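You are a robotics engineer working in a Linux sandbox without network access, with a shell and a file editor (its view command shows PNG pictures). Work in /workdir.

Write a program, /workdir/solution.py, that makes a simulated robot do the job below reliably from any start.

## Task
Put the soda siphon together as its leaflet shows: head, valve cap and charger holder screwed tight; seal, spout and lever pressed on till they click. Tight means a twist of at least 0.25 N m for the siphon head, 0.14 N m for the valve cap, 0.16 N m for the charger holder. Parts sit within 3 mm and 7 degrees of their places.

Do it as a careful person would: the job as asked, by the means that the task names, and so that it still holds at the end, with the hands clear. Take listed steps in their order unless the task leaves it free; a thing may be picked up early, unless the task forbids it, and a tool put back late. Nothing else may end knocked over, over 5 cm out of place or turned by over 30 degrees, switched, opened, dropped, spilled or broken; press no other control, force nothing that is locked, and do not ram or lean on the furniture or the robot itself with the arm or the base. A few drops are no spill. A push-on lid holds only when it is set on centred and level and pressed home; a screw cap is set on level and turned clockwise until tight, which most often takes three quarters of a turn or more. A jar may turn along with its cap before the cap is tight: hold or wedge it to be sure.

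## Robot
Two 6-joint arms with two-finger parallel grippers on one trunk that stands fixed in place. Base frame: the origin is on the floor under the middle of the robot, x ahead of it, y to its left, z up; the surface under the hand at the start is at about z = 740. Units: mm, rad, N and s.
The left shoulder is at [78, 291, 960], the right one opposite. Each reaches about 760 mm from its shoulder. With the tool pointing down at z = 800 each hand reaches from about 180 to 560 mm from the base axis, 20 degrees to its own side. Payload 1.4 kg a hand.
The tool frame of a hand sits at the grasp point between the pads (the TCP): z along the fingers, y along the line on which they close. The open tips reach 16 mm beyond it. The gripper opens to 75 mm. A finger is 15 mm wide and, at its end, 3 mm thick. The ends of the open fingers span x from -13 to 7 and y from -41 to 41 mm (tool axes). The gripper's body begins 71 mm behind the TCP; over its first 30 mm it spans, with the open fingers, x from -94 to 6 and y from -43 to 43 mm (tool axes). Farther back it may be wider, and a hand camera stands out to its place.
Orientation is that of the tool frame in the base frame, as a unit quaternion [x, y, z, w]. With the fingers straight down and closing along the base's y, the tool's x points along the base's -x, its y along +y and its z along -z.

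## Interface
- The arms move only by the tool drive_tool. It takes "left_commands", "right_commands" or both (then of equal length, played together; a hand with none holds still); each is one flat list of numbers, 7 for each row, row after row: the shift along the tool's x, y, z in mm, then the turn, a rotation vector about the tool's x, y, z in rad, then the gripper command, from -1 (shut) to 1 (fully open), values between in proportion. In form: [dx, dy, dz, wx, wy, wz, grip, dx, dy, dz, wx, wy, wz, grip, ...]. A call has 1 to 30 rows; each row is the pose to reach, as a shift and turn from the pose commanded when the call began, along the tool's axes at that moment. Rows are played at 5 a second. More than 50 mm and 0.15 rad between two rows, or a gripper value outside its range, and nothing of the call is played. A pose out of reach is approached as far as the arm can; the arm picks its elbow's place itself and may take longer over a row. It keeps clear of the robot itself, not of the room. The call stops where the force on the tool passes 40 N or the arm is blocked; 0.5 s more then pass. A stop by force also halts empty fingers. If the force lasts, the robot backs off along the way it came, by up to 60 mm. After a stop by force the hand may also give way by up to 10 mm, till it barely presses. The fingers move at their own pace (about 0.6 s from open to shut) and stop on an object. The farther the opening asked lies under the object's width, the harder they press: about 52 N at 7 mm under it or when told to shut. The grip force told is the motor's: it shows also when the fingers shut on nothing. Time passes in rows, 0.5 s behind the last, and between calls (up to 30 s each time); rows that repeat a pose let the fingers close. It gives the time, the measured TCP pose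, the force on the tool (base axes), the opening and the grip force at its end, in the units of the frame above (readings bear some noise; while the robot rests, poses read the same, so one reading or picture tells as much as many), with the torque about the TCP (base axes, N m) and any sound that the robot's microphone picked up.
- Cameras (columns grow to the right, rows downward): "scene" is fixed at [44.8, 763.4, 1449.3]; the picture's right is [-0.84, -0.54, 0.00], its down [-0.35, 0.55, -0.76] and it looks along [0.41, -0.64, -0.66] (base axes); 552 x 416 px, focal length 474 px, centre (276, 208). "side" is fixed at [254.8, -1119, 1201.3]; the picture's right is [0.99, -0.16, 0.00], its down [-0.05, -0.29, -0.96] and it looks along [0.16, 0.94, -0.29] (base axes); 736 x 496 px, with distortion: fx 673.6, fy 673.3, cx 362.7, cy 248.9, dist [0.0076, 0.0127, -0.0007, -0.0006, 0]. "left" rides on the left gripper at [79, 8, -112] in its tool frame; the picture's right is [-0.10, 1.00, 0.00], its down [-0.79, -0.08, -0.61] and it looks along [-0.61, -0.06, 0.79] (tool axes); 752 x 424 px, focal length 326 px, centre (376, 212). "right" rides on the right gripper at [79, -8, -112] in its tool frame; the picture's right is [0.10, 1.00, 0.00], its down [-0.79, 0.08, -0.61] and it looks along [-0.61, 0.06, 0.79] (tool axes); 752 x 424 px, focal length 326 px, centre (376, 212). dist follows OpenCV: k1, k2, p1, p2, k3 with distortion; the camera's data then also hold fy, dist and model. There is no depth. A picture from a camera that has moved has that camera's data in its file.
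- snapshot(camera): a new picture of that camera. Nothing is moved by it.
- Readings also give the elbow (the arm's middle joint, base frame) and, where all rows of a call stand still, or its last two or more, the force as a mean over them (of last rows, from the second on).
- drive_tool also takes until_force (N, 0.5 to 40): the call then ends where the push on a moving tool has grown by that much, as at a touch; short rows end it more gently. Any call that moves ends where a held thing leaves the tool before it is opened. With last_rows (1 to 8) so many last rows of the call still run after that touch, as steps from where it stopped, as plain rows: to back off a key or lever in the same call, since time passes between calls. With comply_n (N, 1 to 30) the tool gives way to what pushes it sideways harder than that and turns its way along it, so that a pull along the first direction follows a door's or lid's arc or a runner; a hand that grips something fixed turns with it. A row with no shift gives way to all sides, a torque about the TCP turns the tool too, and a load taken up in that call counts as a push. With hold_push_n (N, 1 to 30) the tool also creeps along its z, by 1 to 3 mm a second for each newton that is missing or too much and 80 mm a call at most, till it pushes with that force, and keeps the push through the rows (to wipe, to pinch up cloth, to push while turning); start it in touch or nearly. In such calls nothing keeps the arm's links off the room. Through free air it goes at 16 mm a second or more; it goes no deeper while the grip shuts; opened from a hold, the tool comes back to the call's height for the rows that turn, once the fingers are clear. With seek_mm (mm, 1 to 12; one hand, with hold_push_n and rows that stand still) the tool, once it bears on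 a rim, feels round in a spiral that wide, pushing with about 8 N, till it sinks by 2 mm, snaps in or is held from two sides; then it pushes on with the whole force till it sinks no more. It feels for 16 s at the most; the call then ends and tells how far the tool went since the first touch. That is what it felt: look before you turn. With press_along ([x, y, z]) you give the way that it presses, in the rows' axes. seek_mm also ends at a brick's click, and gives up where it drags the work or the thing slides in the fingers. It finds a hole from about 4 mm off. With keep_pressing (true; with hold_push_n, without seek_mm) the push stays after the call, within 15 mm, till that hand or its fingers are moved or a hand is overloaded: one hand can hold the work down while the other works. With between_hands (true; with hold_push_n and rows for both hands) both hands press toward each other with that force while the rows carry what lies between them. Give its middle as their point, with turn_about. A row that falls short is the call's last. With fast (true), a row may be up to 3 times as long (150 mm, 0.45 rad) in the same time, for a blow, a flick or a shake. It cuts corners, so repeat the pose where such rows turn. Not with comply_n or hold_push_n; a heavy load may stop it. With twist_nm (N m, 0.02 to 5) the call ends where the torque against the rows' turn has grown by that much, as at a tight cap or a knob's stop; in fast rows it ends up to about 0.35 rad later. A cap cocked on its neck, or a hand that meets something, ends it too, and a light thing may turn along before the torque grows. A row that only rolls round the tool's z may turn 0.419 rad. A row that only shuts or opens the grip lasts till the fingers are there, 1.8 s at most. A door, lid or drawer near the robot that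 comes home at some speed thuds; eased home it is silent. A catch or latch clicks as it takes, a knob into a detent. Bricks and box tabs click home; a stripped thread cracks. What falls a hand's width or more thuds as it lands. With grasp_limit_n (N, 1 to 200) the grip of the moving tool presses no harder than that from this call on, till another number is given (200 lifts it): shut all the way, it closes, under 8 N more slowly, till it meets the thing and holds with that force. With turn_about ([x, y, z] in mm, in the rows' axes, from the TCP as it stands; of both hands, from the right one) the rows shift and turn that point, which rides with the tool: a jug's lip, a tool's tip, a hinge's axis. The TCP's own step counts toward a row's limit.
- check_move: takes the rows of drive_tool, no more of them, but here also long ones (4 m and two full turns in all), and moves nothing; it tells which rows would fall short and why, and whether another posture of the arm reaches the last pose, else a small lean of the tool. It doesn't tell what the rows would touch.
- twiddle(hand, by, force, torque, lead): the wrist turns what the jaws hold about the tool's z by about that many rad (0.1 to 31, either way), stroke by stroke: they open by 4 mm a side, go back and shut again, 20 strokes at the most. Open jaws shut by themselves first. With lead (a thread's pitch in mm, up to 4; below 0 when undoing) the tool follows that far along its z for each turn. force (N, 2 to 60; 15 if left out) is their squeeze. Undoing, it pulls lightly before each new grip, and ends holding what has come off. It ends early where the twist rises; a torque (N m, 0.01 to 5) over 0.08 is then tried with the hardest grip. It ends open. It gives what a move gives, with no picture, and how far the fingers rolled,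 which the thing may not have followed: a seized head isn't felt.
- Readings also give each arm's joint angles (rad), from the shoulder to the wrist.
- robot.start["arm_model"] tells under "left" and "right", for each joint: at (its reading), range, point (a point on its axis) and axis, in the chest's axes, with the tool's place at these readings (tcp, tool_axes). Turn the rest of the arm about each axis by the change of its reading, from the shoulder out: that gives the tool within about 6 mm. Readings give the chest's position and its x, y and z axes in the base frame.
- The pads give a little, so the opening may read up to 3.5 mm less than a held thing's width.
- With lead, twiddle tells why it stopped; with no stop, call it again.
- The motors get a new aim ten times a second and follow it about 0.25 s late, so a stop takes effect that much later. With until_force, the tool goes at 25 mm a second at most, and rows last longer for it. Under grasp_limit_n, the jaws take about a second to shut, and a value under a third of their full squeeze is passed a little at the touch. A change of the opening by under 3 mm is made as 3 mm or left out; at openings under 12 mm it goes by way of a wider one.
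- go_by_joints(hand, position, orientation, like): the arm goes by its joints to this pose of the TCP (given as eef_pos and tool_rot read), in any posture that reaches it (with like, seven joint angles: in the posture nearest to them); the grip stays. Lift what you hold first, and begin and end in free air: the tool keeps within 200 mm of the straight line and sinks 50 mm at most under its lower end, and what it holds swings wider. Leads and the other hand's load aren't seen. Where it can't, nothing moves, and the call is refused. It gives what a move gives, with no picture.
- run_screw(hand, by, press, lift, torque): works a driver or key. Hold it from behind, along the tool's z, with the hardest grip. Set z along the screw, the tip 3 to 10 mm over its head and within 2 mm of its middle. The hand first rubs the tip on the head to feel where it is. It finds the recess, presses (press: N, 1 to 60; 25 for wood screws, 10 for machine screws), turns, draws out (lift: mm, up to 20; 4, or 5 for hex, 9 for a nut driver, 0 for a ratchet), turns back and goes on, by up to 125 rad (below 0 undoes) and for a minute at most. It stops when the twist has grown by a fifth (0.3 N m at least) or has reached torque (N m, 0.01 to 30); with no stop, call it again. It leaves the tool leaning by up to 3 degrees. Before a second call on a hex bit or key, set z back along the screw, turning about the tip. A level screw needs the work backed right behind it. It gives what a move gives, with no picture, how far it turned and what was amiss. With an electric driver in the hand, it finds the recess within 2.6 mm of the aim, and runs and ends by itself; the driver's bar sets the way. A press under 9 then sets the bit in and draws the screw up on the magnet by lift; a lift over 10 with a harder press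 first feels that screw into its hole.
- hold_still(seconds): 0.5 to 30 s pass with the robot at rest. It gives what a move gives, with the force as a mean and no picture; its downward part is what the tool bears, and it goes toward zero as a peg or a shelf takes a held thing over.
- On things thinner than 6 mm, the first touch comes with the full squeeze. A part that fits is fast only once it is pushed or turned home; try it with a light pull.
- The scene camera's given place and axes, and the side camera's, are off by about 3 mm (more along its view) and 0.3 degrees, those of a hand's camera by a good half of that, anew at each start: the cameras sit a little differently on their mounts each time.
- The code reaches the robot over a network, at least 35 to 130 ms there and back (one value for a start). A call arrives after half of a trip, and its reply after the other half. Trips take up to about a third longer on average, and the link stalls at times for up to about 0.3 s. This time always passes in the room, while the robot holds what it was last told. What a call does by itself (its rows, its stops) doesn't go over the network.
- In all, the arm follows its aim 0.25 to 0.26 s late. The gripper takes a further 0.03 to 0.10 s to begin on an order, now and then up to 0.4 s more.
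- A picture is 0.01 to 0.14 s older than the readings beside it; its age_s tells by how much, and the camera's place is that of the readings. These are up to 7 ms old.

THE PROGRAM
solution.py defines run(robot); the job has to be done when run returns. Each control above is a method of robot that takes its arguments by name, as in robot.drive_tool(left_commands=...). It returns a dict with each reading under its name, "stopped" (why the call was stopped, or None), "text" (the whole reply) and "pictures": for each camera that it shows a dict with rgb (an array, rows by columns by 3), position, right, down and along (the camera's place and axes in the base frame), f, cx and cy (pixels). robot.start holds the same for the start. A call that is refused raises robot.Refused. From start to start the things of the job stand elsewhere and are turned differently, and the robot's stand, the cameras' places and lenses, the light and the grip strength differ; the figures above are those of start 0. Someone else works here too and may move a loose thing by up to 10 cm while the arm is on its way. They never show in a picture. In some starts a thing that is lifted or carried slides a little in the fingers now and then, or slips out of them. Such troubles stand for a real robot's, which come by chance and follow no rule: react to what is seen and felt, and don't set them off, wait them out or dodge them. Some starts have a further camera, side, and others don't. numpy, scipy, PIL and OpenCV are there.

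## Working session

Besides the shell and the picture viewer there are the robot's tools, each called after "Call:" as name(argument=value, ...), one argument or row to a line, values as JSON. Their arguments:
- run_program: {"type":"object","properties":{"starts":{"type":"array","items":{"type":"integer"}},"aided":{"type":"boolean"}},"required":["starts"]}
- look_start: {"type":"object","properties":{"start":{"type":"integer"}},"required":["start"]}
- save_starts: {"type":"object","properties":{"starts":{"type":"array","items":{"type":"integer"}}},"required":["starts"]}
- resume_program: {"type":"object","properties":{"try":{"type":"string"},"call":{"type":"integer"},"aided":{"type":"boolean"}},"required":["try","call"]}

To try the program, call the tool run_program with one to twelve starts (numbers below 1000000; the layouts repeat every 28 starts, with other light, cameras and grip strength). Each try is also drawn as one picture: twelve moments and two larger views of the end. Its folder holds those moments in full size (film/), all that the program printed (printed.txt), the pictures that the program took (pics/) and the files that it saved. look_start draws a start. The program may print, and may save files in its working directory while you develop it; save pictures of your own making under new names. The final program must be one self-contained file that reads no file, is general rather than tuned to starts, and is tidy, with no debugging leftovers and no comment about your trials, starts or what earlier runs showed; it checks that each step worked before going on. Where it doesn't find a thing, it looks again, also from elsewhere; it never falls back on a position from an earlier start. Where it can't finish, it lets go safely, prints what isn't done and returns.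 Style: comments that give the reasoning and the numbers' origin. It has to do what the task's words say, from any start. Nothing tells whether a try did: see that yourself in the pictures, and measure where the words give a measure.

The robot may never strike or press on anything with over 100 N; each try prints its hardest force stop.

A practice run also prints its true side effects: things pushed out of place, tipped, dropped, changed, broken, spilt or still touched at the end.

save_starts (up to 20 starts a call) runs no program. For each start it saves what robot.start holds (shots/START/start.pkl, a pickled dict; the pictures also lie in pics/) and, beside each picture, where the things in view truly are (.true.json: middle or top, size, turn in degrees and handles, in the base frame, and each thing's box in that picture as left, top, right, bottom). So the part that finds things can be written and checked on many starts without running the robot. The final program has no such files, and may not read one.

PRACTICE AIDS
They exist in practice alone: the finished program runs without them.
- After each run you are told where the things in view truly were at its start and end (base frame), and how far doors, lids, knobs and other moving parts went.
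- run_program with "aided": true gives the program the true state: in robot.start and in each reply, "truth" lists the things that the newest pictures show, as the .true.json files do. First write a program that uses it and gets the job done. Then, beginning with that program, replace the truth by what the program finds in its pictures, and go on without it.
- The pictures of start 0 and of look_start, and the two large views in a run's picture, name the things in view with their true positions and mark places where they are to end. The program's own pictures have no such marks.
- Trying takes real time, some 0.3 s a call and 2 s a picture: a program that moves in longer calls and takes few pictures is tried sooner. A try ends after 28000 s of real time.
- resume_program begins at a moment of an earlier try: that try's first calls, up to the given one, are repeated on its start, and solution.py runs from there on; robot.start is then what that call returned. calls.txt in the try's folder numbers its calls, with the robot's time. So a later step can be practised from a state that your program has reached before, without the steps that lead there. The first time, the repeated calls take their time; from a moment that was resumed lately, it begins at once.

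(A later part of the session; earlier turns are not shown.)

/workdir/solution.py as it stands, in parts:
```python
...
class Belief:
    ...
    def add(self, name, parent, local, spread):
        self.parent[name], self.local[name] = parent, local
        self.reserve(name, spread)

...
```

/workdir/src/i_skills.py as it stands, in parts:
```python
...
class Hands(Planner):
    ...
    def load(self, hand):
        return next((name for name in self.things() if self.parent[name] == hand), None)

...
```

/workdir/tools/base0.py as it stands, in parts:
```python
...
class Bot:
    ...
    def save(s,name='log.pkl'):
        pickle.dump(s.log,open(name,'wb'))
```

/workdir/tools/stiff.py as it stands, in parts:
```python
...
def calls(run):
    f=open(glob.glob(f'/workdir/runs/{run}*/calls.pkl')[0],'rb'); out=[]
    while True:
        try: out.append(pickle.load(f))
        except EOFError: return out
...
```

Call:
run_program(
  starts=[3024,3025,3026,3027,3028,3029,3030,3031,3032,3033],
)

```text
start 3024: the program ran to its end; ended at 2470 s after 1463 calls; force stops 1, the hardest at 40 N; side effects: none; picture: runs/054_start3024/film.png
truly, at the start (base frame, mm): siphon bottle middle [414.0, 175.0, 832.0], turned -50.0 degrees; neck collar middle [268.0, 306.0, 744.0], turned 5.0 degrees; level sleeve middle [406.0, 418.0, 754.0], turned 26.0 degrees; riser tube middle [625.0, 243.0, 750.0], turned 33.0 degrees; neck gasket middle [377.0, 481.0, 743.0], turned -98.0 degrees; valve piston middle [412.0, -286.0, 758.0], turned -124.0 degrees; valve spring middle [593.0, 129.0, 746.0], turned 56.0 degrees; gas charger middle [307.0, 192.0, 772.0], turned -24.0 degrees; siphon head middle [495.0, -74.0, 771.0], turned 64.0 degrees; valve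 cap middle [370.0, -206.0, 747.0], turned -4.0 degrees; inlet seal middle [483.0, -239.0, 745.0], turned -167.0 degrees; charger holder middle [367.0, 54.0, 756.0], turned 75.0 degrees; siphon spout middle [320.0, -51.0, 747.0], turned -79.0 degrees; siphon lever middle [299.0, -182.0, 749.0], turned 74.0 degrees; draining block middle [526.0, 340.0, 759.0], turned -90.0 degrees
truly, at the end (base frame, mm): siphon bottle middle [415.0, 169.0, 832.0], turned -87.0 degrees; neck collar middle [415.0, 168.0, 902.0], turned -33.0 degrees; level sleeve middle [415.0, 169.0, 898.0], turned -91.0 degrees; riser tube middle [414.0, 169.0, 846.0], turned -160.0 degrees; neck gasket middle [414.0, 169.0, 934.0], turned -65.0 degrees; valve piston middle [415.0, 169.0, 969.0], turned -165.0 degrees; valve spring middle [416.0, 168.0, 965.0], turned 6.0 degrees; gas charger middle [410.0, 221.0, 983.0], turned -70.0 degrees; siphon head middle [405.0, 178.0, 942.0], turned 96.0 degrees; valve cap middle [415.0, 169.0, 971.0], turned 57.0 degrees; inlet seal middle [410.0, 221.0, 956.0], turned -58.0 degrees; charger holder middle [410.0, 221.0, 988.0], turned 77.0 degrees; siphon spout middle [421.0, 110.0, 970.0], turned 96.0 degrees; siphon lever middle [417.0, 170.0, 973.0], turned 97.0 degrees; draining block middle [526.0, 340.0, 759.0], turned -90.0 degrees
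Setback: the collar isn't where it was.
Setback: the seal can't be fitted as it was held.
Setback: the seal doesn't click.
All parts are on.

start 3025: the program ran to its end; ended at 2638 s after 1523 calls; force stops 0; side effects: none; picture: runs/054_start3025/film.png
truly, at the start (base frame, mm): siphon bottle middle [635.0, -179.0, 832.0], turned 83.0 degrees; neck collar middle [742.0, 85.0, 744.0], turned 178.0 degrees; level sleeve middle [508.0, -121.0, 769.0], turned -152.0 degrees; riser tube middle [402.0, 187.0, 750.0], turned -109.0 degrees; neck gasket middle [402.0, 97.0, 743.0], turned 80.0 degrees; valve piston middle [420.0, -201.0, 758.0], turned 92.0 degrees; valve spring middle [607.0, -40.0, 746.0], turned 52.0 degrees; gas charger middle [504.0, -26.0, 772.0], turned 30.0 degrees; siphon head middle [507.0, -296.0, 771.0], turned -12.0 degrees; valve cap middle [488.0, -182.0, 747.0], turned 117.0 degrees; inlet seal middle [373.0, -148.0, 745.0], turned -134.0 degrees; charger holder middle [587.0, -401.0, 756.0], turned 97.0 degrees; siphon spout middle [338.0, -243.0, 747.0], turned -103.0 degrees; siphon lever middle [354.0, -383.0, 749.0], turned 81.0 degrees; walnut fudge bar middle [476.0, 460.0, 748.0], turned 4.0 degrees; brown mailer right inner wall middle [434.0, 589.0, 741.0], turned to 0.0 degrees (shut 90.0, open 0.0)
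truly, at the end (base frame, mm): siphon bottle middle [343.0, -44.0, 832.0], turned 67.0 degrees; neck collar middle [342.0, -43.0, 902.0], turned -10.0 degrees; level sleeve middle [343.0, -44.0, 898.0], turned 133.0 degrees; riser tube middle [342.0, -45.0, 846.0], turned -92.0 degrees; neck gasket middle [342.0, -44.0, 934.0], turned -95.0 degrees; valve piston middle [342.0, -43.0, 969.0], turned -20.0 degrees; gas charger middle [382.0, -77.0, 983.0], turned -9.0 degrees; siphon head middle [356.0, -43.0, 942.0], turned -41.0 degrees; valve cap middle [343.0, -44.0, 971.0], turned -25.0 degrees; inlet seal middle [382.0, -77.0, 956.0], turned -137.0 degrees; charger holder middle [382.0, -77.0, 988.0], turned -1.0 degrees; siphon spout middle [297.0, -5.0, 970.0], turned -40.0 degrees; siphon lever middle [341.0, -45.0, 973.0], turned -40.0 degrees; walnut fudge bar middle [476.0, 460.0, 748.0], turned 4.0 degrees; brown mailer right inner wall middle [434.0, 589.0, 741.0], turned to 0.0 degrees (shut 90.0, open 0.0); brown mailer right wall top middle [434.0, 622.0, 741.0], turned to 0.0 degrees (shut 90.0, open 0.0)
truly, parts that move: brown mailer right inner wall turns from 90 (shut) to 0 (open) degrees: 0 at the start, 0 to 0 on the way, 0 at the end; brown mailer right wall top turns from 90 (shut) to 0 (open) degrees: 0 at the start, 0 to 0 on the way, 0 at the end; brown mailer right outer wall turns from 90 (shut) to 0 (open) degrees: -0 at the start, -0 to -0 on the way, -0 at the end; brown mailer right front ear turns from 90 (shut) to 0 (open) degrees: -0 at the start, -0 to -0 on the way, -0 at the end
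Setback: there is no way to take the collar.
Setback: the spring can't be fitted as it was held.
Setback: the spout doesn't come to lie as it should.
Setback: the bottle isn't where it was.
All parts are on.

start 3026: the program ran to its end; ended at 2250 s after 1355 calls; force stops 0; side effects: none; picture: runs/054_start3026/film.png
truly, at the start (base frame, mm): siphon bottle middle [377.0, 214.0, 832.0], turned 6.0 degrees; neck collar middle [549.0, 60.0, 744.0], turned 171.0 degrees; level sleeve middle [498.0, 459.0, 769.0], turned 82.0 degrees; riser tube middle [658.0, 155.0, 750.0], turned 10.0 degrees; neck gasket middle [564.0, 167.0, 743.0], turned 59.0 degrees; valve piston middle [442.0, 118.0, 758.0], turned 33.0 degrees; valve spring middle [468.0, 207.0, 746.0], turned 140.0 degrees; gas charger middle [533.0, 218.0, 772.0], turned -16.0 degrees; siphon head middle [673.0, -82.0, 771.0], turned 172.0 degrees; valve cap middle [323.0, -225.0, 747.0], turned -36.0 degrees; inlet seal middle [611.0, -172.0, 745.0], turned -133.0 degrees; charger holder middle [550.0, -123.0, 756.0], turned 167.0 degrees; siphon spout middle [460.0, 48.0, 747.0], turned -93.0 degrees; siphon lever middle [333.0, -91.0, 749.0], turned 85.0 degrees; draining block middle [576.0, 390.0, 759.0], turned -90.0 degrees
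truly, at the end (base frame, mm): siphon bottle middle [350.0, 143.0, 832.0], turned -62.0 degrees; neck collar middle [351.0, 142.0, 902.0], turned 117.0 degrees; level sleeve middle [351.0, 142.0, 898.0], turned -43.0 degrees; riser tube middle [350.0, 142.0, 846.0], turned 120.0 degrees; neck gasket middle [350.0, 143.0, 934.0], turned 139.0 degrees; valve piston middle [351.0, 142.0, 969.0], turned -81.0 degrees; valve spring middle [350.0, 142.0, 965.0], turned 68.0 degrees; gas charger middle [350.0, 195.0, 983.0], turned 20.0 degrees; siphon head middle [341.0, 152.0, 942.0], turned 91.0 degrees; valve cap middle [350.0, 143.0, 970.0], turned -15.0 degrees; inlet seal middle [350.0, 195.0, 956.0], turned -67.0 degrees; charger holder middle [350.0, 195.0, 987.0], turned 172.0 degrees; siphon spout middle [352.0, 83.0, 969.0], turned 92.0 degrees; siphon lever middle [352.0, 143.0, 973.0], turned 91.0 degrees; draining block middle [576.0, 390.0, 759.0], turned -90.0 degrees
All parts are on.

start 3027: the program ran to its end; ended at 2986 s after 1785 calls; force stops 0; side effects: none; picture: runs/054_start3027/film.png
truly, at the start (base frame, mm): siphon bottle middle [605.0, 203.0, 832.0], turned 122.0 degrees; neck collar middle [450.0, 470.0, 744.0], turned 38.0 degrees; level sleeve middle [373.0, 455.0, 769.0], turned 174.0 degrees; riser tube middle [426.0, 222.0, 750.0], turned -44.0 degrees; neck gasket middle [667.0, 449.0, 743.0], turned 153.0 degrees; valve piston middle [700.0, 101.0, 758.0], turned -125.0 degrees; valve spring middle [317.0, 50.0, 746.0], turned 180.0 degrees; gas charger middle [317.0, 111.0, 772.0], turned 67.0 degrees; siphon head middle [472.0, 85.0, 771.0], turned 66.0 degrees; valve cap middle [506.0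, -65.0, 747.0], turned 46.0 degrees; inlet seal middle [306.0, 194.0, 745.0], turned 24.0 degrees; charger holder middle [663.0, -96.0, 756.0], turned 49.0 degrees; siphon spout middle [375.0, 5.0, 747.0], turned -75.0 degrees; siphon lever middle [418.0, -119.0, 749.0], turned 104.0 degrees
truly, at the end (base frame, mm): siphon bottle middle [346.0, 276.0, 832.0], turned 85.0 degrees; neck collar middle [346.0, 276.0, 902.0], turned 1.0 degrees; level sleeve middle [345.0, 276.0, 898.0], turned -174.0 degrees; riser tube middle [345.0, 277.0, 846.0], turned 120.0 degrees; neck gasket middle [345.0, 277.0, 934.0], turned 38.0 degrees; valve piston middle [346.0, 276.0, 969.0], turned -51.0 degrees; gas charger middle [358.0, 327.0, 983.0], turned 174.0 degrees; siphon head middle [339.0, 288.0, 942.0], turned 77.0 degrees; valve cap middle [346.0, 276.0, 971.0], turned 43.0 degrees; inlet seal middle [358.0, 327.0, 956.0], turned 159.0 degrees; charger holder middle [358.0, 327.0, 988.0], turned 164.0 degrees; siphon spout middle [332.0, 219.0, 970.0], turned 75.0 degrees; siphon lever middle [348.0, 276.0, 973.0], turned 77.0 degrees; draining block middle [576.0, 390.0, 759.0], turned -90.0 degrees
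Setback: the seal is gripped too low to go in.
Setback: the seal can't be fitted as it was held.
Setback: the seal lies otherwise than it seemed to.
Setback: the holder doesn't go in.
All parts are on.

start 3028: the program ran to its end; ended at 2407 s after 1467 calls; force stops 0; side effects: none; picture: runs/054_start3028/film.png
truly, at the start (base frame, mm): siphon bottle middle [531.0, 369.0, 832.0], turned -89.0 degrees; neck collar middle [695.0, 14.0, 744.0], turned 150.0 degrees; level sleeve middle [699.0, 339.0, 769.0], turned -46.0 degrees; riser tube middle [461.0, 208.0, 750.0], turned -71.0 degrees; neck gasket middle [414.0, 222.0, 743.0], turned -98.0 degrees; valve piston middle [578.0, 93.0, 758.0], turned 129.0 degrees; valve spring middle [412.0, 110.0, 746.0], turned -10.0 degrees; gas charger middle [692.0, -52.0, 772.0], turned 104.0 degrees; siphon head middle [552.0, -18.0, 771.0], turned -126.0 degrees; valve cap middle [516.0, 122.0, 747.0], turned 25.0 degrees; inlet seal middle [463.0, -36.0, 745.0], turned 105.0 degrees; charger holder middle [678.0, -285.0, 756.0], turned -108.0 degrees; siphon spout middle [510.0, -177.0, 747.0], turned -100.0 degrees; siphon lever middle [379.0, -176.0, 749.0], turned 105.0 degrees; draining block middle [626.0, 240.0, 759.0], turned -90.0 degrees
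truly, at the end (base frame, mm): siphon bottle middle [385.0, -74.0, 832.0], turned 79.0 degrees; neck collar middle [385.0, -74.0, 902.0], turned 6.0 degrees; level sleeve middle [384.0, -75.0, 898.0], turned 79.0 degrees; riser tube middle [384.0, -74.0, 846.0], turned -166.0 degrees; neck gasket middle [384.0, -74.0, 934.0], turned -92.0 degrees; valve piston middle [385.0, -74.0, 969.0], turned -46.0 degrees; valve spring middle [386.0, -75.0, 965.0], turned -113.0 degrees; gas charger middle [405.0, -27.0, 983.0], turned -60.0 degrees; siphon head middle [380.0, -62.0, 942.0], turned 67.0 degrees; valve cap middle [385.0, -74.0, 970.0], turned -149.0 degrees; inlet seal middle [405.0, -26.0, 956.0], turned -37.0 degrees; charger holder middle [405.0, -26.0, 987.0], turned 52.0 degrees; siphon spout middle [362.0, -129.0, 969.0], turned 68.0 degrees; siphon lever middle [387.0, -75.0, 973.0], turned 67.0 degrees; walnut fudge bar middle [526.0, 610.0, 748.0], turned 4.0 degrees
Setback: the seal can't be fitted as it was held.
All parts are on.

start 3029: the program ran to its end; ended at 2552 s after 1546 calls; force stops 0; side effects: none; picture: runs/054_start3029/film.png
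truly, at the start (base frame, mm): siphon bottle middle [497.0, 18.0, 832.0], turned -52.0 degrees; neck collar middle [287.0, -110.0, 744.0], turned -72.0 degrees; level sleeve middle [522.0, 326.0, 769.0], turned 156.0 degrees; riser tube middle [277.0, 89.0, 750.0], turned 174.0 degrees; neck gasket middle [445.0, 253.0, 743.0], turned 34.0 degrees; valve piston middle [598.0, -449.0, 758.0], turned -7.0 degrees; valve spring middle [519.0, -445.0, 746.0], turned -22.0 degrees; gas charger middle [331.0, 226.0, 772.0], turned 172.0 degrees; siphon head middle [621.0, -276.0, 771.0], turned 83.0 degrees; valve cap middle [361.0, -357.0, 747.0], turned -2.0 degrees; inlet seal middle [352.0, -35.0, 745.0], turned -65.0 degrees; charger holder middle [438.0, -355.0, 756.0], turned 125.0 degrees; siphon spout middle [371.0, -265.0, 747.0], turned -71.0 degrees; siphon lever middle [288.0, -244.0, 749.0], turned 108.0 degrees; draining block middle [522.0, 221.0, 759.0], turned -96.0 degrees; walnut fudge bar middle [426.0, 560.0, 748.0], turned 4.0 degrees
truly, at the end (base frame, mm): siphon bottle middle [371.0, 101.0, 832.0], turned -82.0 degrees; neck collar middle [371.0, 101.0, 902.0], turned -142.0 degrees; level sleeve middle [371.0, 101.0, 898.0], turned 100.0 degrees; riser tube middle [371.0, 101.0, 846.0], turned -173.0 degrees; neck gasket middle [371.0, 101.0, 934.0], turned 138.0 degrees; valve piston middle [371.0, 101.0, 969.0], turned -39.0 degrees; valve spring middle [371.0, 101.0, 965.0], turned 3.0 degrees; gas charger middle [379.0, 153.0, 983.0], turned 177.0 degrees; siphon head middle [364.0, 112.0, 942.0], turned 81.0 degrees; valve cap middle [371.0, 101.0, 971.0], turned 48.0 degrees; inlet seal middle [379.0, 153.0, 956.0], turned -40.0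 degrees; charger holder middle [379.0, 153.0, 988.0], turned -168.0 degrees; siphon spout middle [361.0, 43.0, 970.0], turned 79.0 degrees; siphon lever middle [373.0, 102.0, 973.0], turned 82.0 degrees; walnut fudge bar middle [426.0, 560.0, 748.0], turned 4.0 degrees; brown mailer right inner wall middle [384.0, 689.0, 741.0], turned to 0.0 degrees (shut 90.0, open 0.0)
truly, parts that move: brown mailer right inner wall turns from 90 (shut) to 0 (open) degrees: 0 at the start, 0 to 0 on the way, 0 at the end
Setback: the spring is gripped too low to go in.
Setback: the spring can't be fitted as it was held.
Setback: the right arm was stopped.
All parts are on.

start 3030: the program ran to its end; ended at 2633 s after 1465 calls; force stops 0; side effects: none; picture: runs/054_start3030/film.png
truly, at the start (base frame, mm): siphon bottle middle [680.0, 222.0, 832.0], turned 76.0 degrees; neck collar middle [365.0, 308.0, 744.0], turned 157.0 degrees; level sleeve middle [476.0, 94.0, 769.0], turned -118.0 degrees; riser tube middle [480.0, 321.0, 750.0], turned 162.0 degrees; neck gasket middle [603.0, 373.0, 743.0], turned 35.0 degrees; valve piston middle [416.0, 115.0, 758.0], turned 71.0 degrees; valve spring middle [404.0, -38.0, 746.0], turned -11.0 degrees; gas charger middle [520.0, -50.0, 772.0], turned -9.0 degrees; siphon head middle [617.0, -202.0, 771.0], turned 107.0 degrees; valve cap middle [339.0, 20.0, 747.0], turned -1.0 degrees; inlet seal middle [647.0, 72.0, 745.0], turned 137.0 degrees; charger holder middle [525.0, -323.0, 756.0], turned 167.0 degrees; siphon spout middle [472.0, -126.0, 747.0], turned -100.0 degrees; siphon lever middle [402.0, -257.0, 749.0], turned 68.0 degrees; draining block middle [576.0, 240.0, 759.0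], turned -90.0 degrees
truly, at the end (base frame, mm): siphon bottle middle [332.0, -122.0, 832.0], turned -19.0 degrees; neck collar middle [333.0, -122.0, 902.0], turned 122.0 degrees; level sleeve middle [332.0, -122.0, 898.0], turned -99.0 degrees; riser tube middle [333.0, -122.0, 846.0], turned 86.0 degrees; neck gasket middle [333.0, -123.0, 934.0], turned 70.0 degrees; valve piston middle [333.0, -122.0, 969.0], turned 18.0 degrees; valve spring middle [333.0, -123.0, 965.0], turned 17.0 degrees; gas charger middle [354.0, -75.0, 983.0], turned 46.0 degrees; siphon head middle [328.0, -110.0, 942.0], turned 66.0 degrees; valve cap middle [332.0, -122.0, 970.0], turned -20.0 degrees; inlet seal middle [354.0, -75.0, 956.0], turned -12.0 degrees; charger holder middle [354.0, -75.0, 987.0], turned 85.0 degrees; siphon spout middle [308.0, -176.0, 969.0], turned 65.0 degrees; siphon lever middle [335.0, -122.0, 973.0], turned 67.0 degrees; walnut fudge bar middle [476.0, 610.0, 748.0], turned 4.0 degrees; draining block middle [576.0, 240.0, 759.0], turned -90.0 degrees
Setback: the seal can't be fitted as it was held.
Setback: the seal lies otherwise than it seemed to.
Setback: the seal can't be fitted as it was held.
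All parts are on.

start 3031: the program ran to its end; ended at 2333 s after 1351 calls; force stops 0; side effects: none; picture: runs/054_start3031/film.png
truly, at the start (base frame, mm): siphon bottle middle [643.0, 29.0, 832.0], turned 132.0 degrees; neck collar middle [376.0, 61.0, 744.0], turned 157.0 degrees; level sleeve middle [556.0, 201.0, 769.0], turned -173.0 degrees; riser tube middle [726.0, 267.0, 750.0], turned -171.0 degrees; neck gasket middle [515.0, 143.0, 743.0], turned -72.0 degrees; valve piston middle [559.0, -116.0, 758.0], turned 28.0 degrees; valve spring middle [466.0, 31.0, 746.0], turned -95.0 degrees; gas charger middle [740.0, -99.0, 772.0], turned -72.0 degrees; siphon head middle [654.0, -147.0, 771.0], turned 66.0 degrees; valve cap middle [479.0, -272.0, 747.0], turned 60.0 degrees; inlet seal middle [514.0, 30.0, 745.0], turned -95.0 degrees; charger holder middle [555.0, -330.0, 756.0], turned 122.0 degrees; siphon spout middle [491.0, -111.0, 747.0], turned -122.0 degrees; siphon lever middle [401.0, -140.0, 749.0], turned 82.0 degrees
truly, at the end (base frame, mm): siphon bottle middle [388.0, 191.0, 832.0], turned 86.0 degrees; neck collar middle [388.0, 190.0, 902.0], turned 166.0 degrees; level sleeve middle [388.0, 191.0, 898.0], turned -171.0 degrees; riser tube middle [389.0, 190.0, 846.0], turned -41.0 degrees; neck gasket middle [389.0, 190.0, 934.0], turned 130.0 degrees; valve piston middle [388.0, 190.0, 969.0], turned 85.0 degrees; valve spring middle [388.0, 190.0, 965.0], turned -70.0 degrees; gas charger middle [380.0, 242.0, 983.0], turned -21.0 degrees; siphon head middle [378.0, 199.0, 942.0], turned 99.0 degrees; valve cap middle [388.0, 191.0, 970.0], turned 157.0 degrees; inlet seal middle [380.0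, 242.0, 956.0], turned -92.0 degrees; charger holder middle [380.0, 242.0, 987.0], turned 118.0 degrees; siphon spout middle [397.0, 132.0, 969.0], turned 98.0 degrees; siphon lever middle [390.0, 191.0, 973.0], turned 99.0 degrees; walnut fudge bar middle [526.0, 610.0, 748.0], turned 4.0 degrees
truly, parts that move: brown mailer right inner wall turns from 90 (shut) to 0 (open) degrees: 0 at the start, 0 to 0 on the way, 0 at the end
Setback: the spring isn't where it was.
Setback: the cap lies otherwise than it seemed to.
Setback: the cap lies otherwise than it seemed to.
All parts are on.

start 3032: the program ran to its end; ended at 2828 s after 1582 calls; force stops 0; side effects: none; picture: runs/054_start3032/film.png
truly, at the start (base frame, mm): siphon bottle middle [659.0, 134.0, 832.0], turned 110.0 degrees; neck collar middle [560.0, 85.0, 744.0], turned 50.0 degrees; level sleeve middle [577.0, -157.0, 769.0], turned 28.0 degrees; riser tube middle [665.0, -119.0, 750.0], turned -125.0 degrees; neck gasket middle [463.0, -137.0, 743.0], turned 51.0 degrees; valve piston middle [230.0, -365.0, 758.0], turned -103.0 degrees; valve spring middle [322.0, -273.0, 746.0], turned 75.0 degrees; gas charger middle [511.0, 34.0, 772.0], turned -83.0 degrees; siphon head middle [596.0, -257.0, 771.0], turned -145.0 degrees; valve cap middle [410.0, -356.0, 747.0], turned 65.0 degrees; inlet seal middle [511.0, -83.0, 745.0], turned 119.0 degrees; charger holder middle [347.0, -65.0, 756.0], turned 141.0 degrees; siphon spout middle [412.0, -8.0, 747.0], turned -139.0 degrees; siphon lever middle [213.0, -184.0, 749.0], turned 52.0 degrees
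truly, at the end (base frame, mm): siphon bottle middle [380.0, -206.0, 832.0], turned 155.0 degrees; neck collar middle [379.0, -205.0, 902.0], turned 158.0 degrees; level sleeve middle [380.0, -205.0, 898.0], turned -171.0 degrees; riser tube middle [380.0, -205.0, 846.0], turned -14.0 degrees; neck gasket middle [381.0, -205.0, 934.0], turned -102.0 degrees; valve piston middle [380.0, -205.0, 969.0], turned -33.0 degrees; valve spring middle [380.0, -205.0, 965.0], turned 175.0 degrees; gas charger middle [414.0, -245.0, 983.0], turned 145.0 degrees; siphon head middle [393.0, -207.0, 942.0], turned -49.0 degrees; valve cap middle [380.0, -206.0, 971.0], turned -169.0 degrees; inlet seal middle [414.0, -245.0, 956.0], turned -54.0 degrees; charger holder middle [414.0, -245.0, 988.0], turned -99.0 degrees; siphon spout middle [341.0, -161.0, 970.0], turned -50.0 degrees; siphon lever middle [378.0, -207.0, 973.0], turned -49.0 degrees
Setback: the seal lies otherwise than it seemed to.
Setback: the seal lies otherwise than it seemed to.
Setback: the seal can't be fitted as it was held.
Setback: the seal can't be fitted as it was held.
All parts are on.

start 3033: the program ran to its end; ended at 2863 s after 1712 calls; force stops 1, the hardest at 41 N; side effects: none; picture: runs/054_start3033/film.png
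truly, at the start (base frame, mm): siphon bottle middle [574.0, 187.0, 832.0], turned -92.0 degrees; neck collar middle [324.0, 199.0, 744.0], turned -14.0 degrees; level sleeve middle [485.0, 239.0, 769.0], turned -75.0 degrees; riser tube middle [403.0, 385.0, 750.0], turned -144.0 degrees; neck gasket middle [463.0, 540.0, 743.0], turned -24.0 degrees; valve piston middle [394.0, 35.0, 758.0], turned -179.0 degrees; valve spring middle [333.0, 134.0, 746.0], turned -91.0 degrees; gas charger middle [685.0, 494.0, 772.0], turned 136.0 degrees; siphon head middle [505.0, 2.0, 771.0], turned -93.0 degrees; valve cap middle [551.0, -245.0, 747.0], turned 34.0 degrees; inlet seal middle [489.0, 185.0, 745.0], turned 87.0 degrees; charger holder middle [610.0, -141.0, 756.0], turned 126.0 degrees; siphon spout middle [340.0, 31.0, 747.0], turned -90.0 degrees; siphon lever middle [379.0, -79.0, 749.0], turned 103.0 degrees
truly, at the end (base frame, mm): siphon bottle middle [409.0, 135.0, 832.0], turned 127.0 degrees; neck collar middle [409.0, 135.0, 902.0], turned 175.0 degrees; level sleeve middle [408.0, 135.0, 898.0], turned 101.0 degrees; riser tube middle [407.0, 135.0, 846.0], turned 111.0 degrees; neck gasket middle [407.0, 136.0, 934.0], turned 53.0 degrees; valve piston middle [409.0, 135.0, 969.0], turned 22.0 degrees; valve spring middle [409.0, 135.0, 965.0], turned 112.0 degrees; gas charger middle [408.0, 187.0, 983.0], turned 137.0 degrees; siphon head middle [400.0, 144.0, 942.0], turned 90.0 degrees; valve cap middle [409.0, 135.0, 971.0], turned -32.0 degrees; inlet seal middle [408.0, 187.0, 956.0], turned -21.0 degrees; charger holder middle [408.0, 187.0, 988.0], turned -98.0 degrees; siphon spout middle [410.0, 75.0, 970.0], turned 92.0 degrees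; siphon lever middle [411.0, 135.0, 973.0], turned 91.0 degrees; draining block middle [576.0, 390.0, 759.0], turned -90.0 degrees
Setback: the seal has turned in the fingers.
Setback: the seal can't be fitted as it was held.
Setback: something is in the way at the holder.
Setback: the right arm was stopped.
All parts are on.
```

```bash
cd /workdir; cmp solution.py /tmp/final_054.py && echo same; ls runs/054_start3025 runs/054_start3025/film; ls runs/054_start3025/pics | wc -l; ls runs/054_start3025/pics | head -5; sed -n 1,6p runs/054_start3025/calls.txt | cut -c1-400; grep -c . runs/054_start3025/calls.txt; grep -i -m5 "snap\b\|heard" runs/054_start3025/calls.txt | cut -c1-300
```

```text
same
runs/054_start3025:
calls.txt
film
film.png
pics
printed.txt
solution.py

runs/054_start3025/film:
00_0s.png
01_55s.png
02_159s.png
03_264s.png
04_407s.png
05_626s.png
06_955s.png
07_1177s.png
08_1449s.png
09_1786s.png
10_2199s.png
11_2638s.png
632
000_left.json
000_left.png
000_right.json
000_right.png
000_scene.json
1 2.6 s drive_tool
2 5.7 s drive_tool
3 8.7 s drive_tool
4 8.7 s snapshot
5 10.4 s drive_tool
6 10.5 s snapshot
1523
```

View /workdir/runs/054_start3025/film.png

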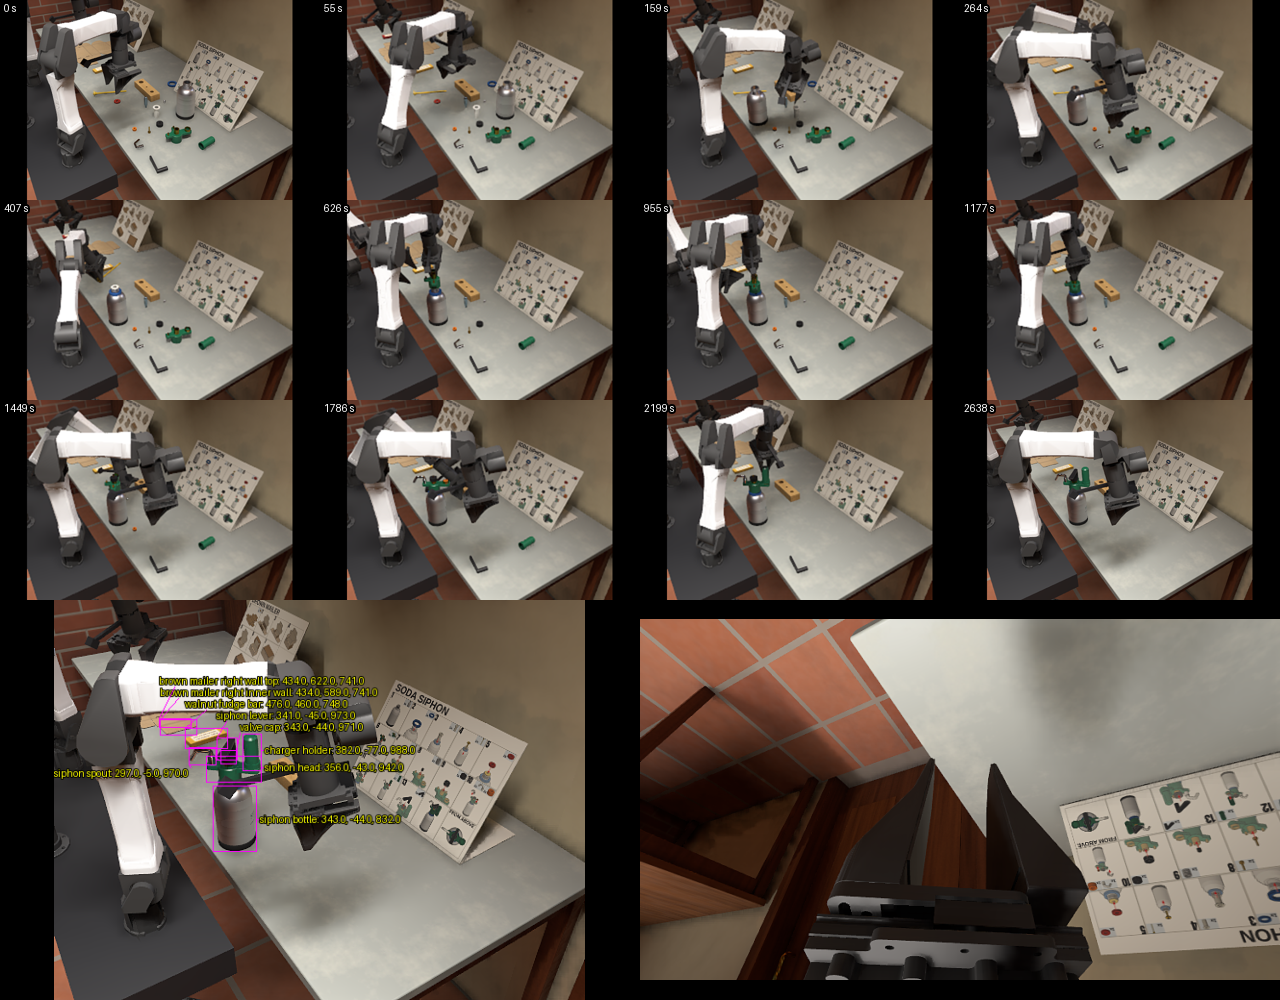

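```bash
cd /workdir; ls runs/054_start3025/pics | sed -n '9,14p;300,304p'; cat runs/054_start3025/pics/$(ls runs/054_start3025/pics | grep json | sed -n 150p); echo; cat runs/054_start3025/printed.txt; for s in 3025 3027; do ls runs/054_start$s/pics/*.png | wc -l; grep -c snapshot runs/054_start$s/calls.txt; done; awk '{print $4}' runs/054_start3025/calls.txt | sort | uniq -c
```

```text
005_left.json
005_left.png
007_left.json
007_left.png
010_left.json
010_left.png
1575_right.png
1576_left.json
1576_left.png
1578_right.json
1578_right.png
{"position": [280.2, -114.4, 1065.9], "right": [-0.7698, 0.6369, -0.0412], "down": [0.2522, 0.3628, 0.8971], "along": [0.5864, 0.6803, -0.4398], "f": 326.2, "cx": 376.0, "cy": 212.0, "age_s": 0.089}
Setback: there is no way to take the collar.
Setback: the spring can't be fitted as it was held.
Setback: the spout doesn't come to lie as it should.
Setback: the bottle isn't where it was.
All parts are on.
316
312
347
343
   1211 drive_tool
    312 snapshot
```

```bash
cd /workdir; cat > /tmp/sheet.py <<'E'
import sys,glob,json,re,numpy as np,cv2
from PIL import Image
run,x,y,z,t0,t1,size=sys.argv[1],*map(float,sys.argv[2:8]); d='/workdir/runs/'+run
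fs=sorted((f for f in glob.glob(d+'/pics/*.png') if not f.split('/')[-1].startswith('000')),key=lambda f:int(f.split('/')[-1].split('_')[0]))
ts=[float(l.split()[1]) for l in open(d+'/calls.txt') if 'snapshot' in l]; ims=[]; K=200
for f,t in zip(fs,ts):
    if not t0<=t<=t1: continue
    c=json.load(open(f[:-3]+'json')); R=np.array([c['right'],c['down'],c['along']])
    def pr(p): q=R@(np.array(p)-c['position']); return np.array([376,212])+326.2*q[:2]/q[2],q[2]
    u,dep=pr((x,y,z))
    if dep<30 or dep>260 or not(0<u[0]<752 and 0<u[1]<424): continue
    up=pr((x,y,z+1))[0]-u; a=np.arctan2(up[0],-up[1]); k=K/size*dep/326; M=k*np.array([[np.cos(a),np.sin(a)],[-np.sin(a),np.cos(a)]])
    im=cv2.warpAffine(np.array(Image.open(f).convert('RGB')),np.c_[M,K/2-M@u],(K,K),flags=cv2.INTER_CUBIC); im=(255*(im/255.)**.7).astype(np.uint8)
    cv2.putText(im,f"{t:.0f} {f.split('_')[-1][0]}",(3,14),0,.5,(255,255,0),1); ims.append(im)
ims=ims[:40]; ims+=[ims[0]*0]*(-len(ims)%8)
Image.fromarray(np.vstack([np.hstack(ims[i:i+8]) for i in range(0,len(ims),8)])).save(sys.argv[8])
E
python /tmp/sheet.py 054_start3025 343 -44 975 940 1180 70 view/a.png; python /tmp/sheet.py 054_start3027 346 276 975 900 1250 70 view/b.png
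```

```text
(no output)
```

View /workdir/view/a.png

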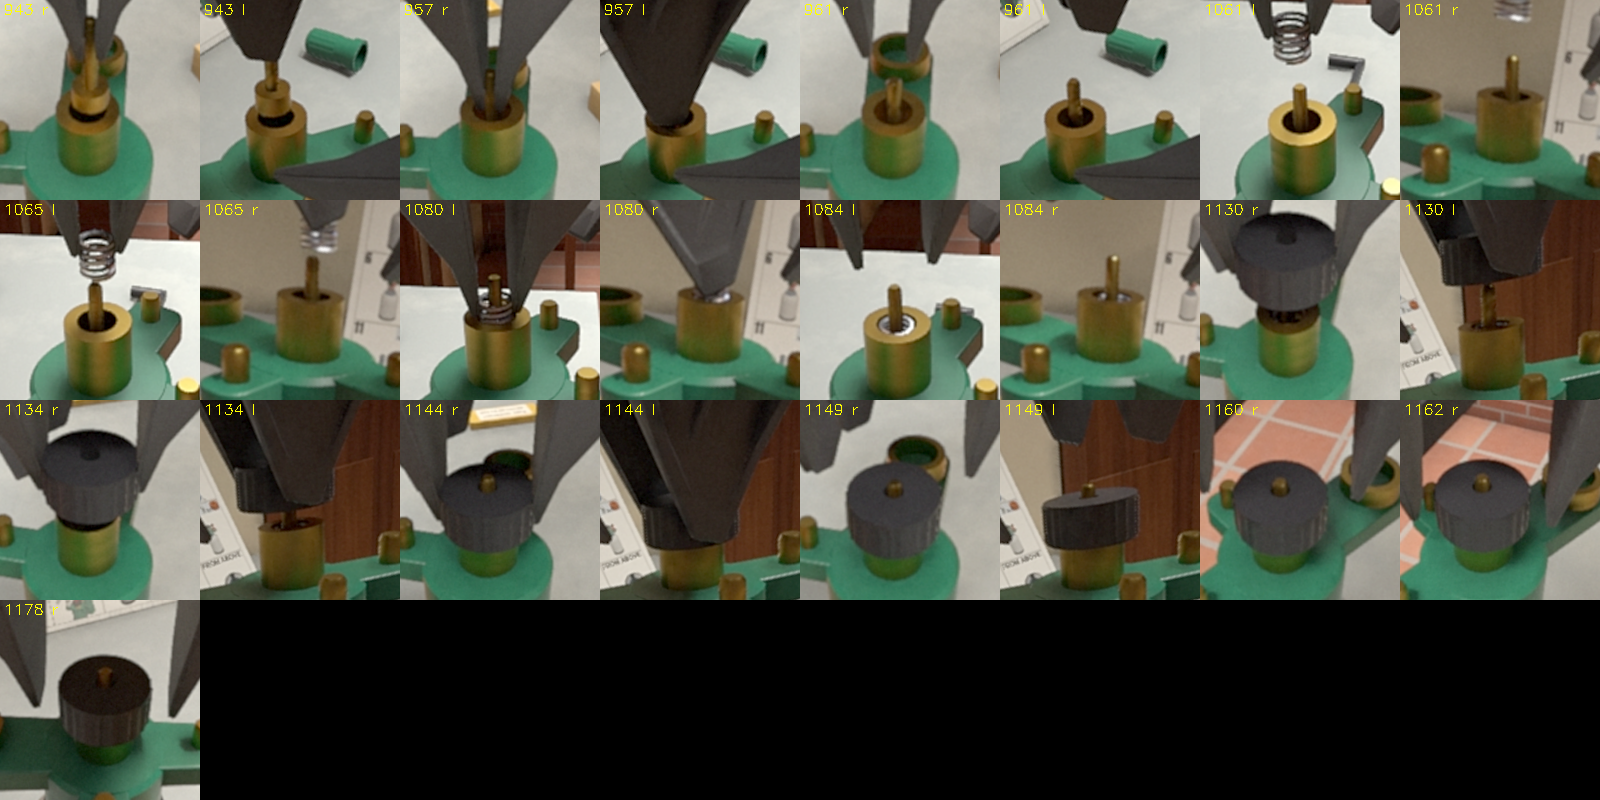

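View /workdir/view/b.png

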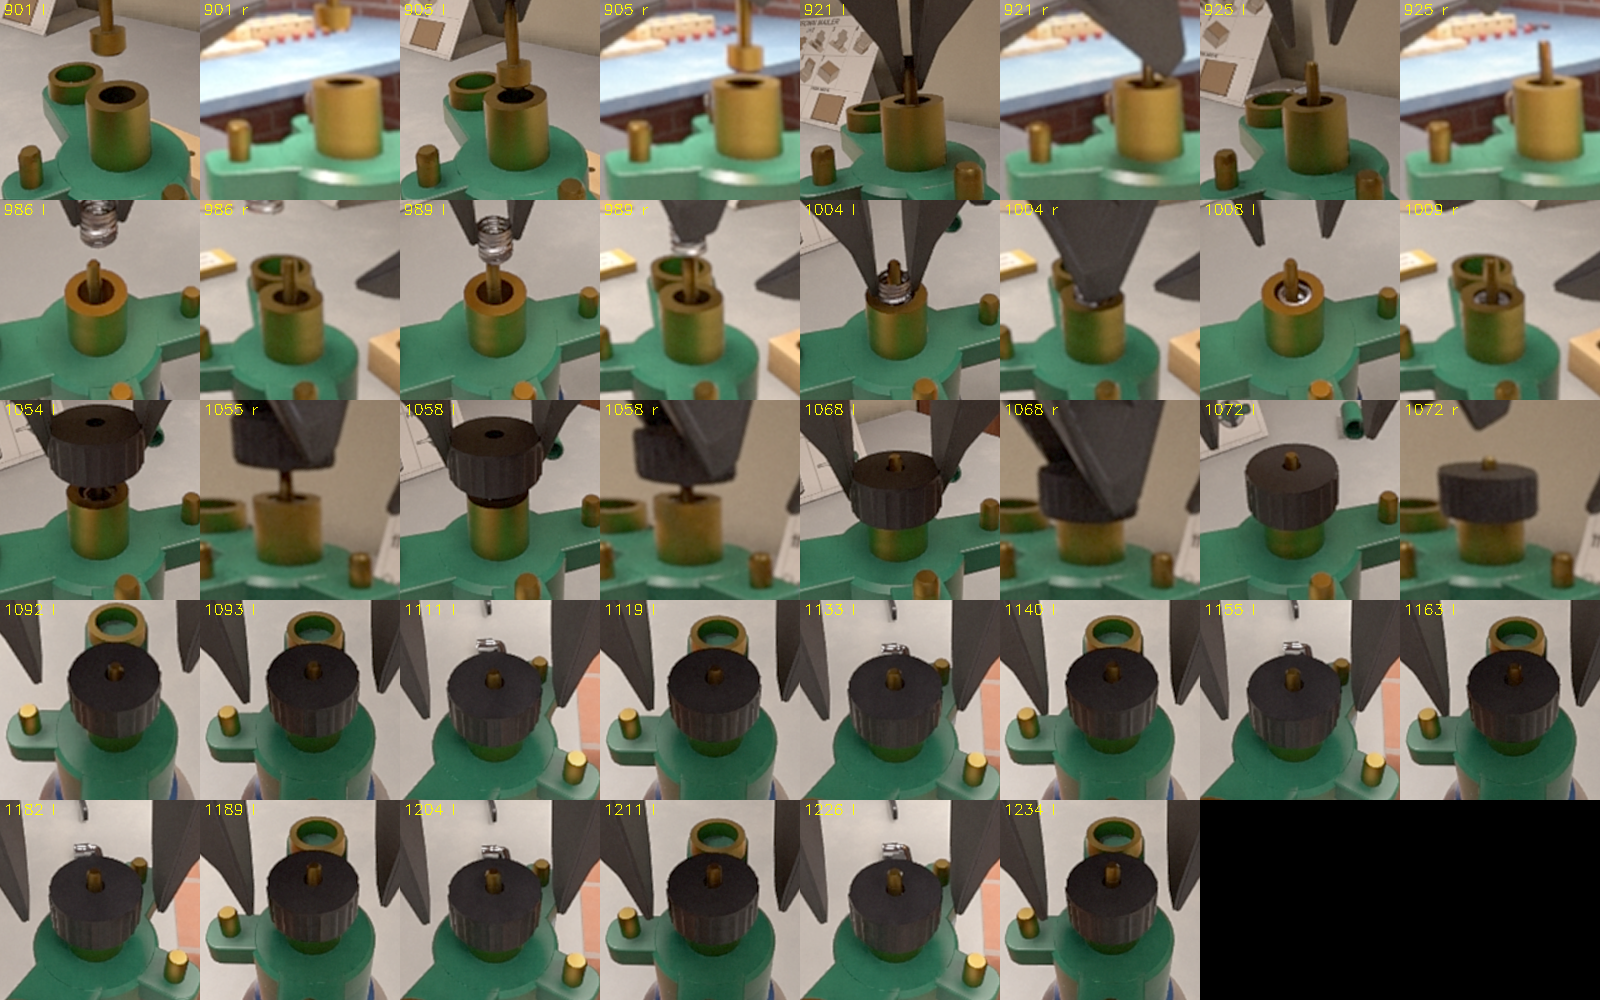

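```bash
cd /workdir; cat > /tmp/ends.py <<'E'
import glob,json,numpy as np,cv2
from PIL import Image
P={3024:(415,169),3025:(343,-44),3026:(350,143),3027:(346,276),3028:(385,-74),3029:(371,101),3030:(332,-122),3031:(388,191),3032:(380,-206),3033:(409,135)}
K=310; rows=[[],[],[]]
def crop(f,p,size,tag):
    c=json.load(open(f[:-3]+'json')); R=np.array([c['right'],c['down'],c['along']])
    def pr(p): q=R@(np.array(p)-c['position']); return np.array([376,212])+326.2*q[:2]/q[2],q[2]
    u,dep=pr(p); up=pr(np.add(p,(0,0,1)))[0]-u; a=np.arctan2(up[0],-up[1]); k=K/size*dep/326; M=k*np.array([[np.cos(a),np.sin(a)],[-np.sin(a),np.cos(a)]])
    im=cv2.warpAffine(np.array(Image.open(f).convert('RGB')),np.c_[M,K/2-M@u],(K,K),flags=cv2.INTER_CUBIC); im=(255*(im/255.)**.7).astype(np.uint8)
    cv2.putText(im,tag,(3,16),0,.6,(255,255,0),2); return im
A=[];B=[]
for s,(x,y) in P.items():
    fs=sorted((f for f in glob.glob(f'/workdir/runs/054_start{s}/pics/*.png')),key=lambda f:int(f.split('/')[-1].split('_')[0]))
    A.append(crop(fs[-1],(x,y,970),170,str(s))); B.append(crop(fs[-2],(x,y,970),170,str(s)))
Image.fromarray(np.vstack([np.hstack(r) for r in (A[:5],B[:5],A[5:],B[5:])])).save('/workdir/view/a.png')
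E
python /tmp/ends.py; grep -h "Not done\|not seen" runs/054_*/printed.txt | wc -l; grep -h "All parts are on" runs/054_*/printed.txt | sort | uniq -c; cat runs/054_*/printed.txt | grep Setback | sort | uniq -c | sort -rn; for d in runs/054_*; do cmp $d/solution.py solution.py; done; grep -n "open(\|pickle\|truth\|Image" solution.py
```

```text
0
     10 All parts are on.
      8 Setback: the seal can't be fitted as it was held.
      4 Setback: the seal lies otherwise than it seemed to.
      2 Setback: the spring can't be fitted as it was held.
      2 Setback: the right arm was stopped.
      2 Setback: the cap lies otherwise than it seemed to.
      1 Setback: there is no way to take the collar.
      1 Setback: the spring isn't where it was.
      1 Setback: the spring is gripped too low to go in.
      1 Setback: the spout doesn't come to lie as it should.
      1 Setback: the seal is gripped too low to go in.
      1 Setback: the seal has turned in the fingers.
      1 Setback: the seal doesn't click.
      1 Setback: the holder doesn't go in.
      1 Setback: the collar isn't where it was.
      1 Setback: the bottle isn't where it was.
      1 Setback: something is in the way at the holder.
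```

View /workdir/view/a.png

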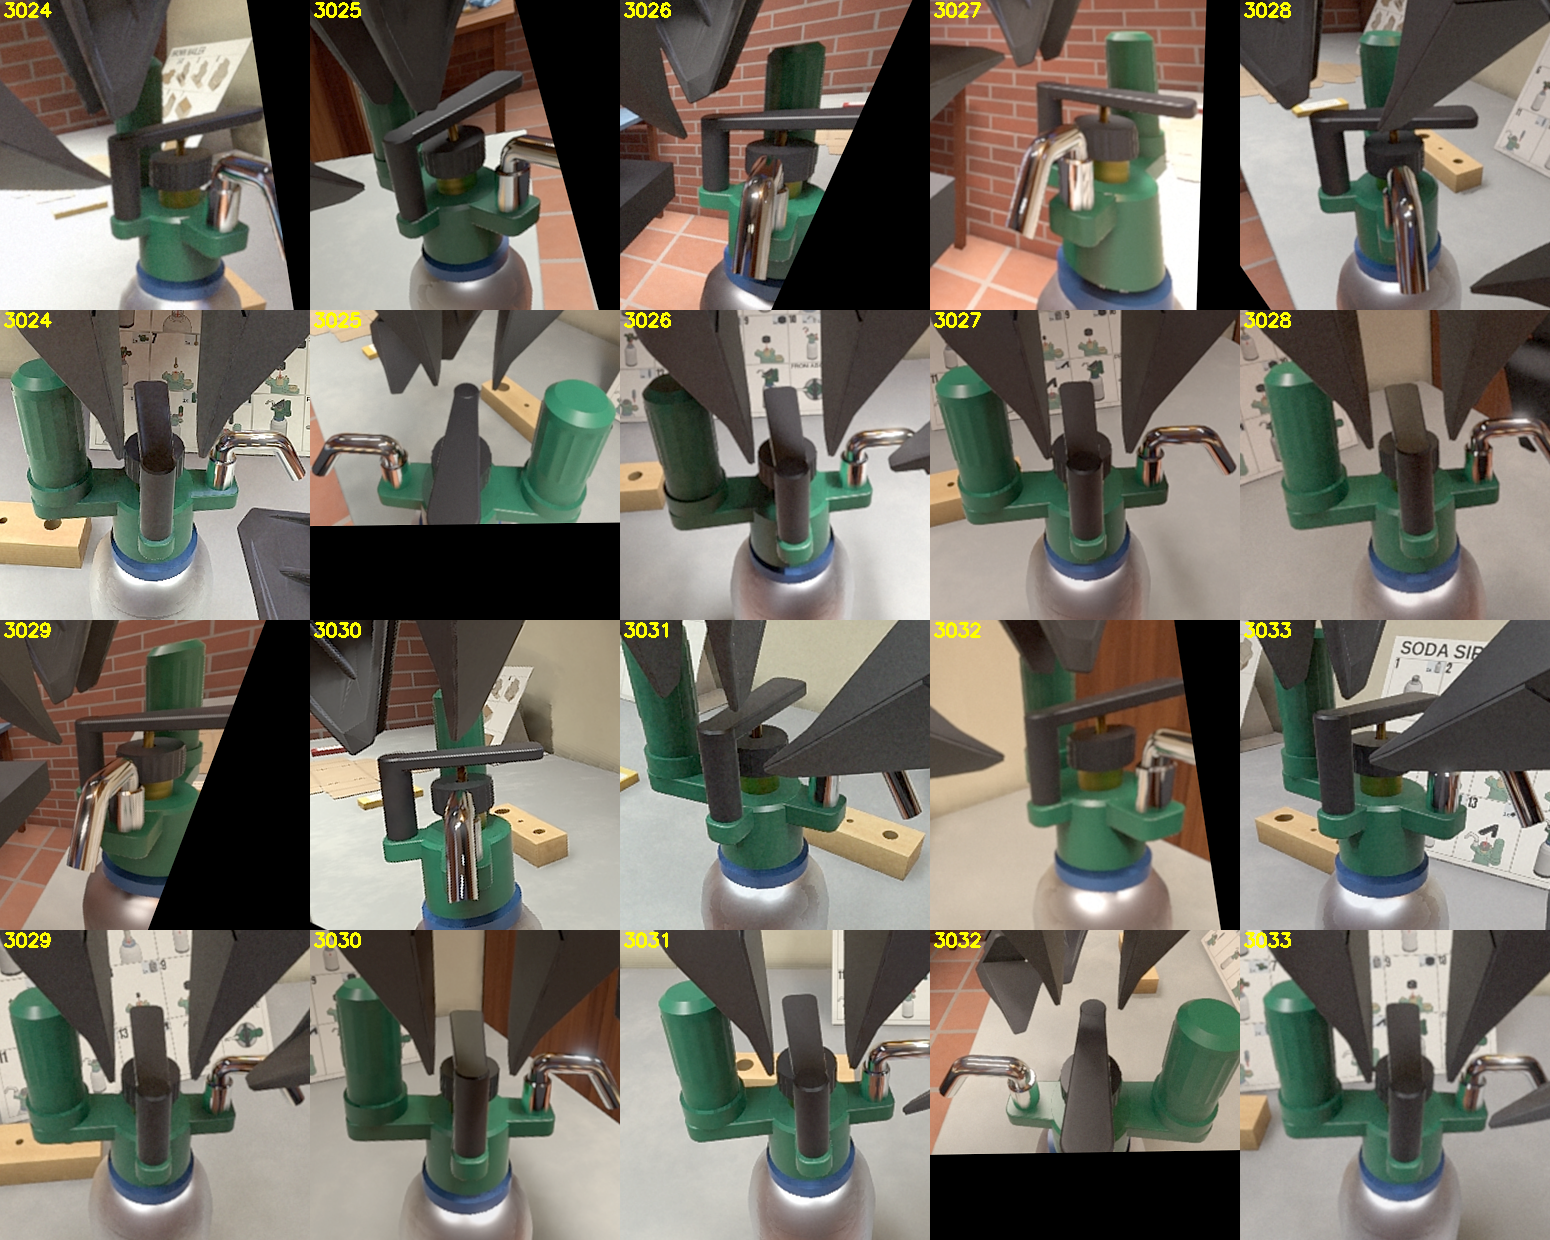

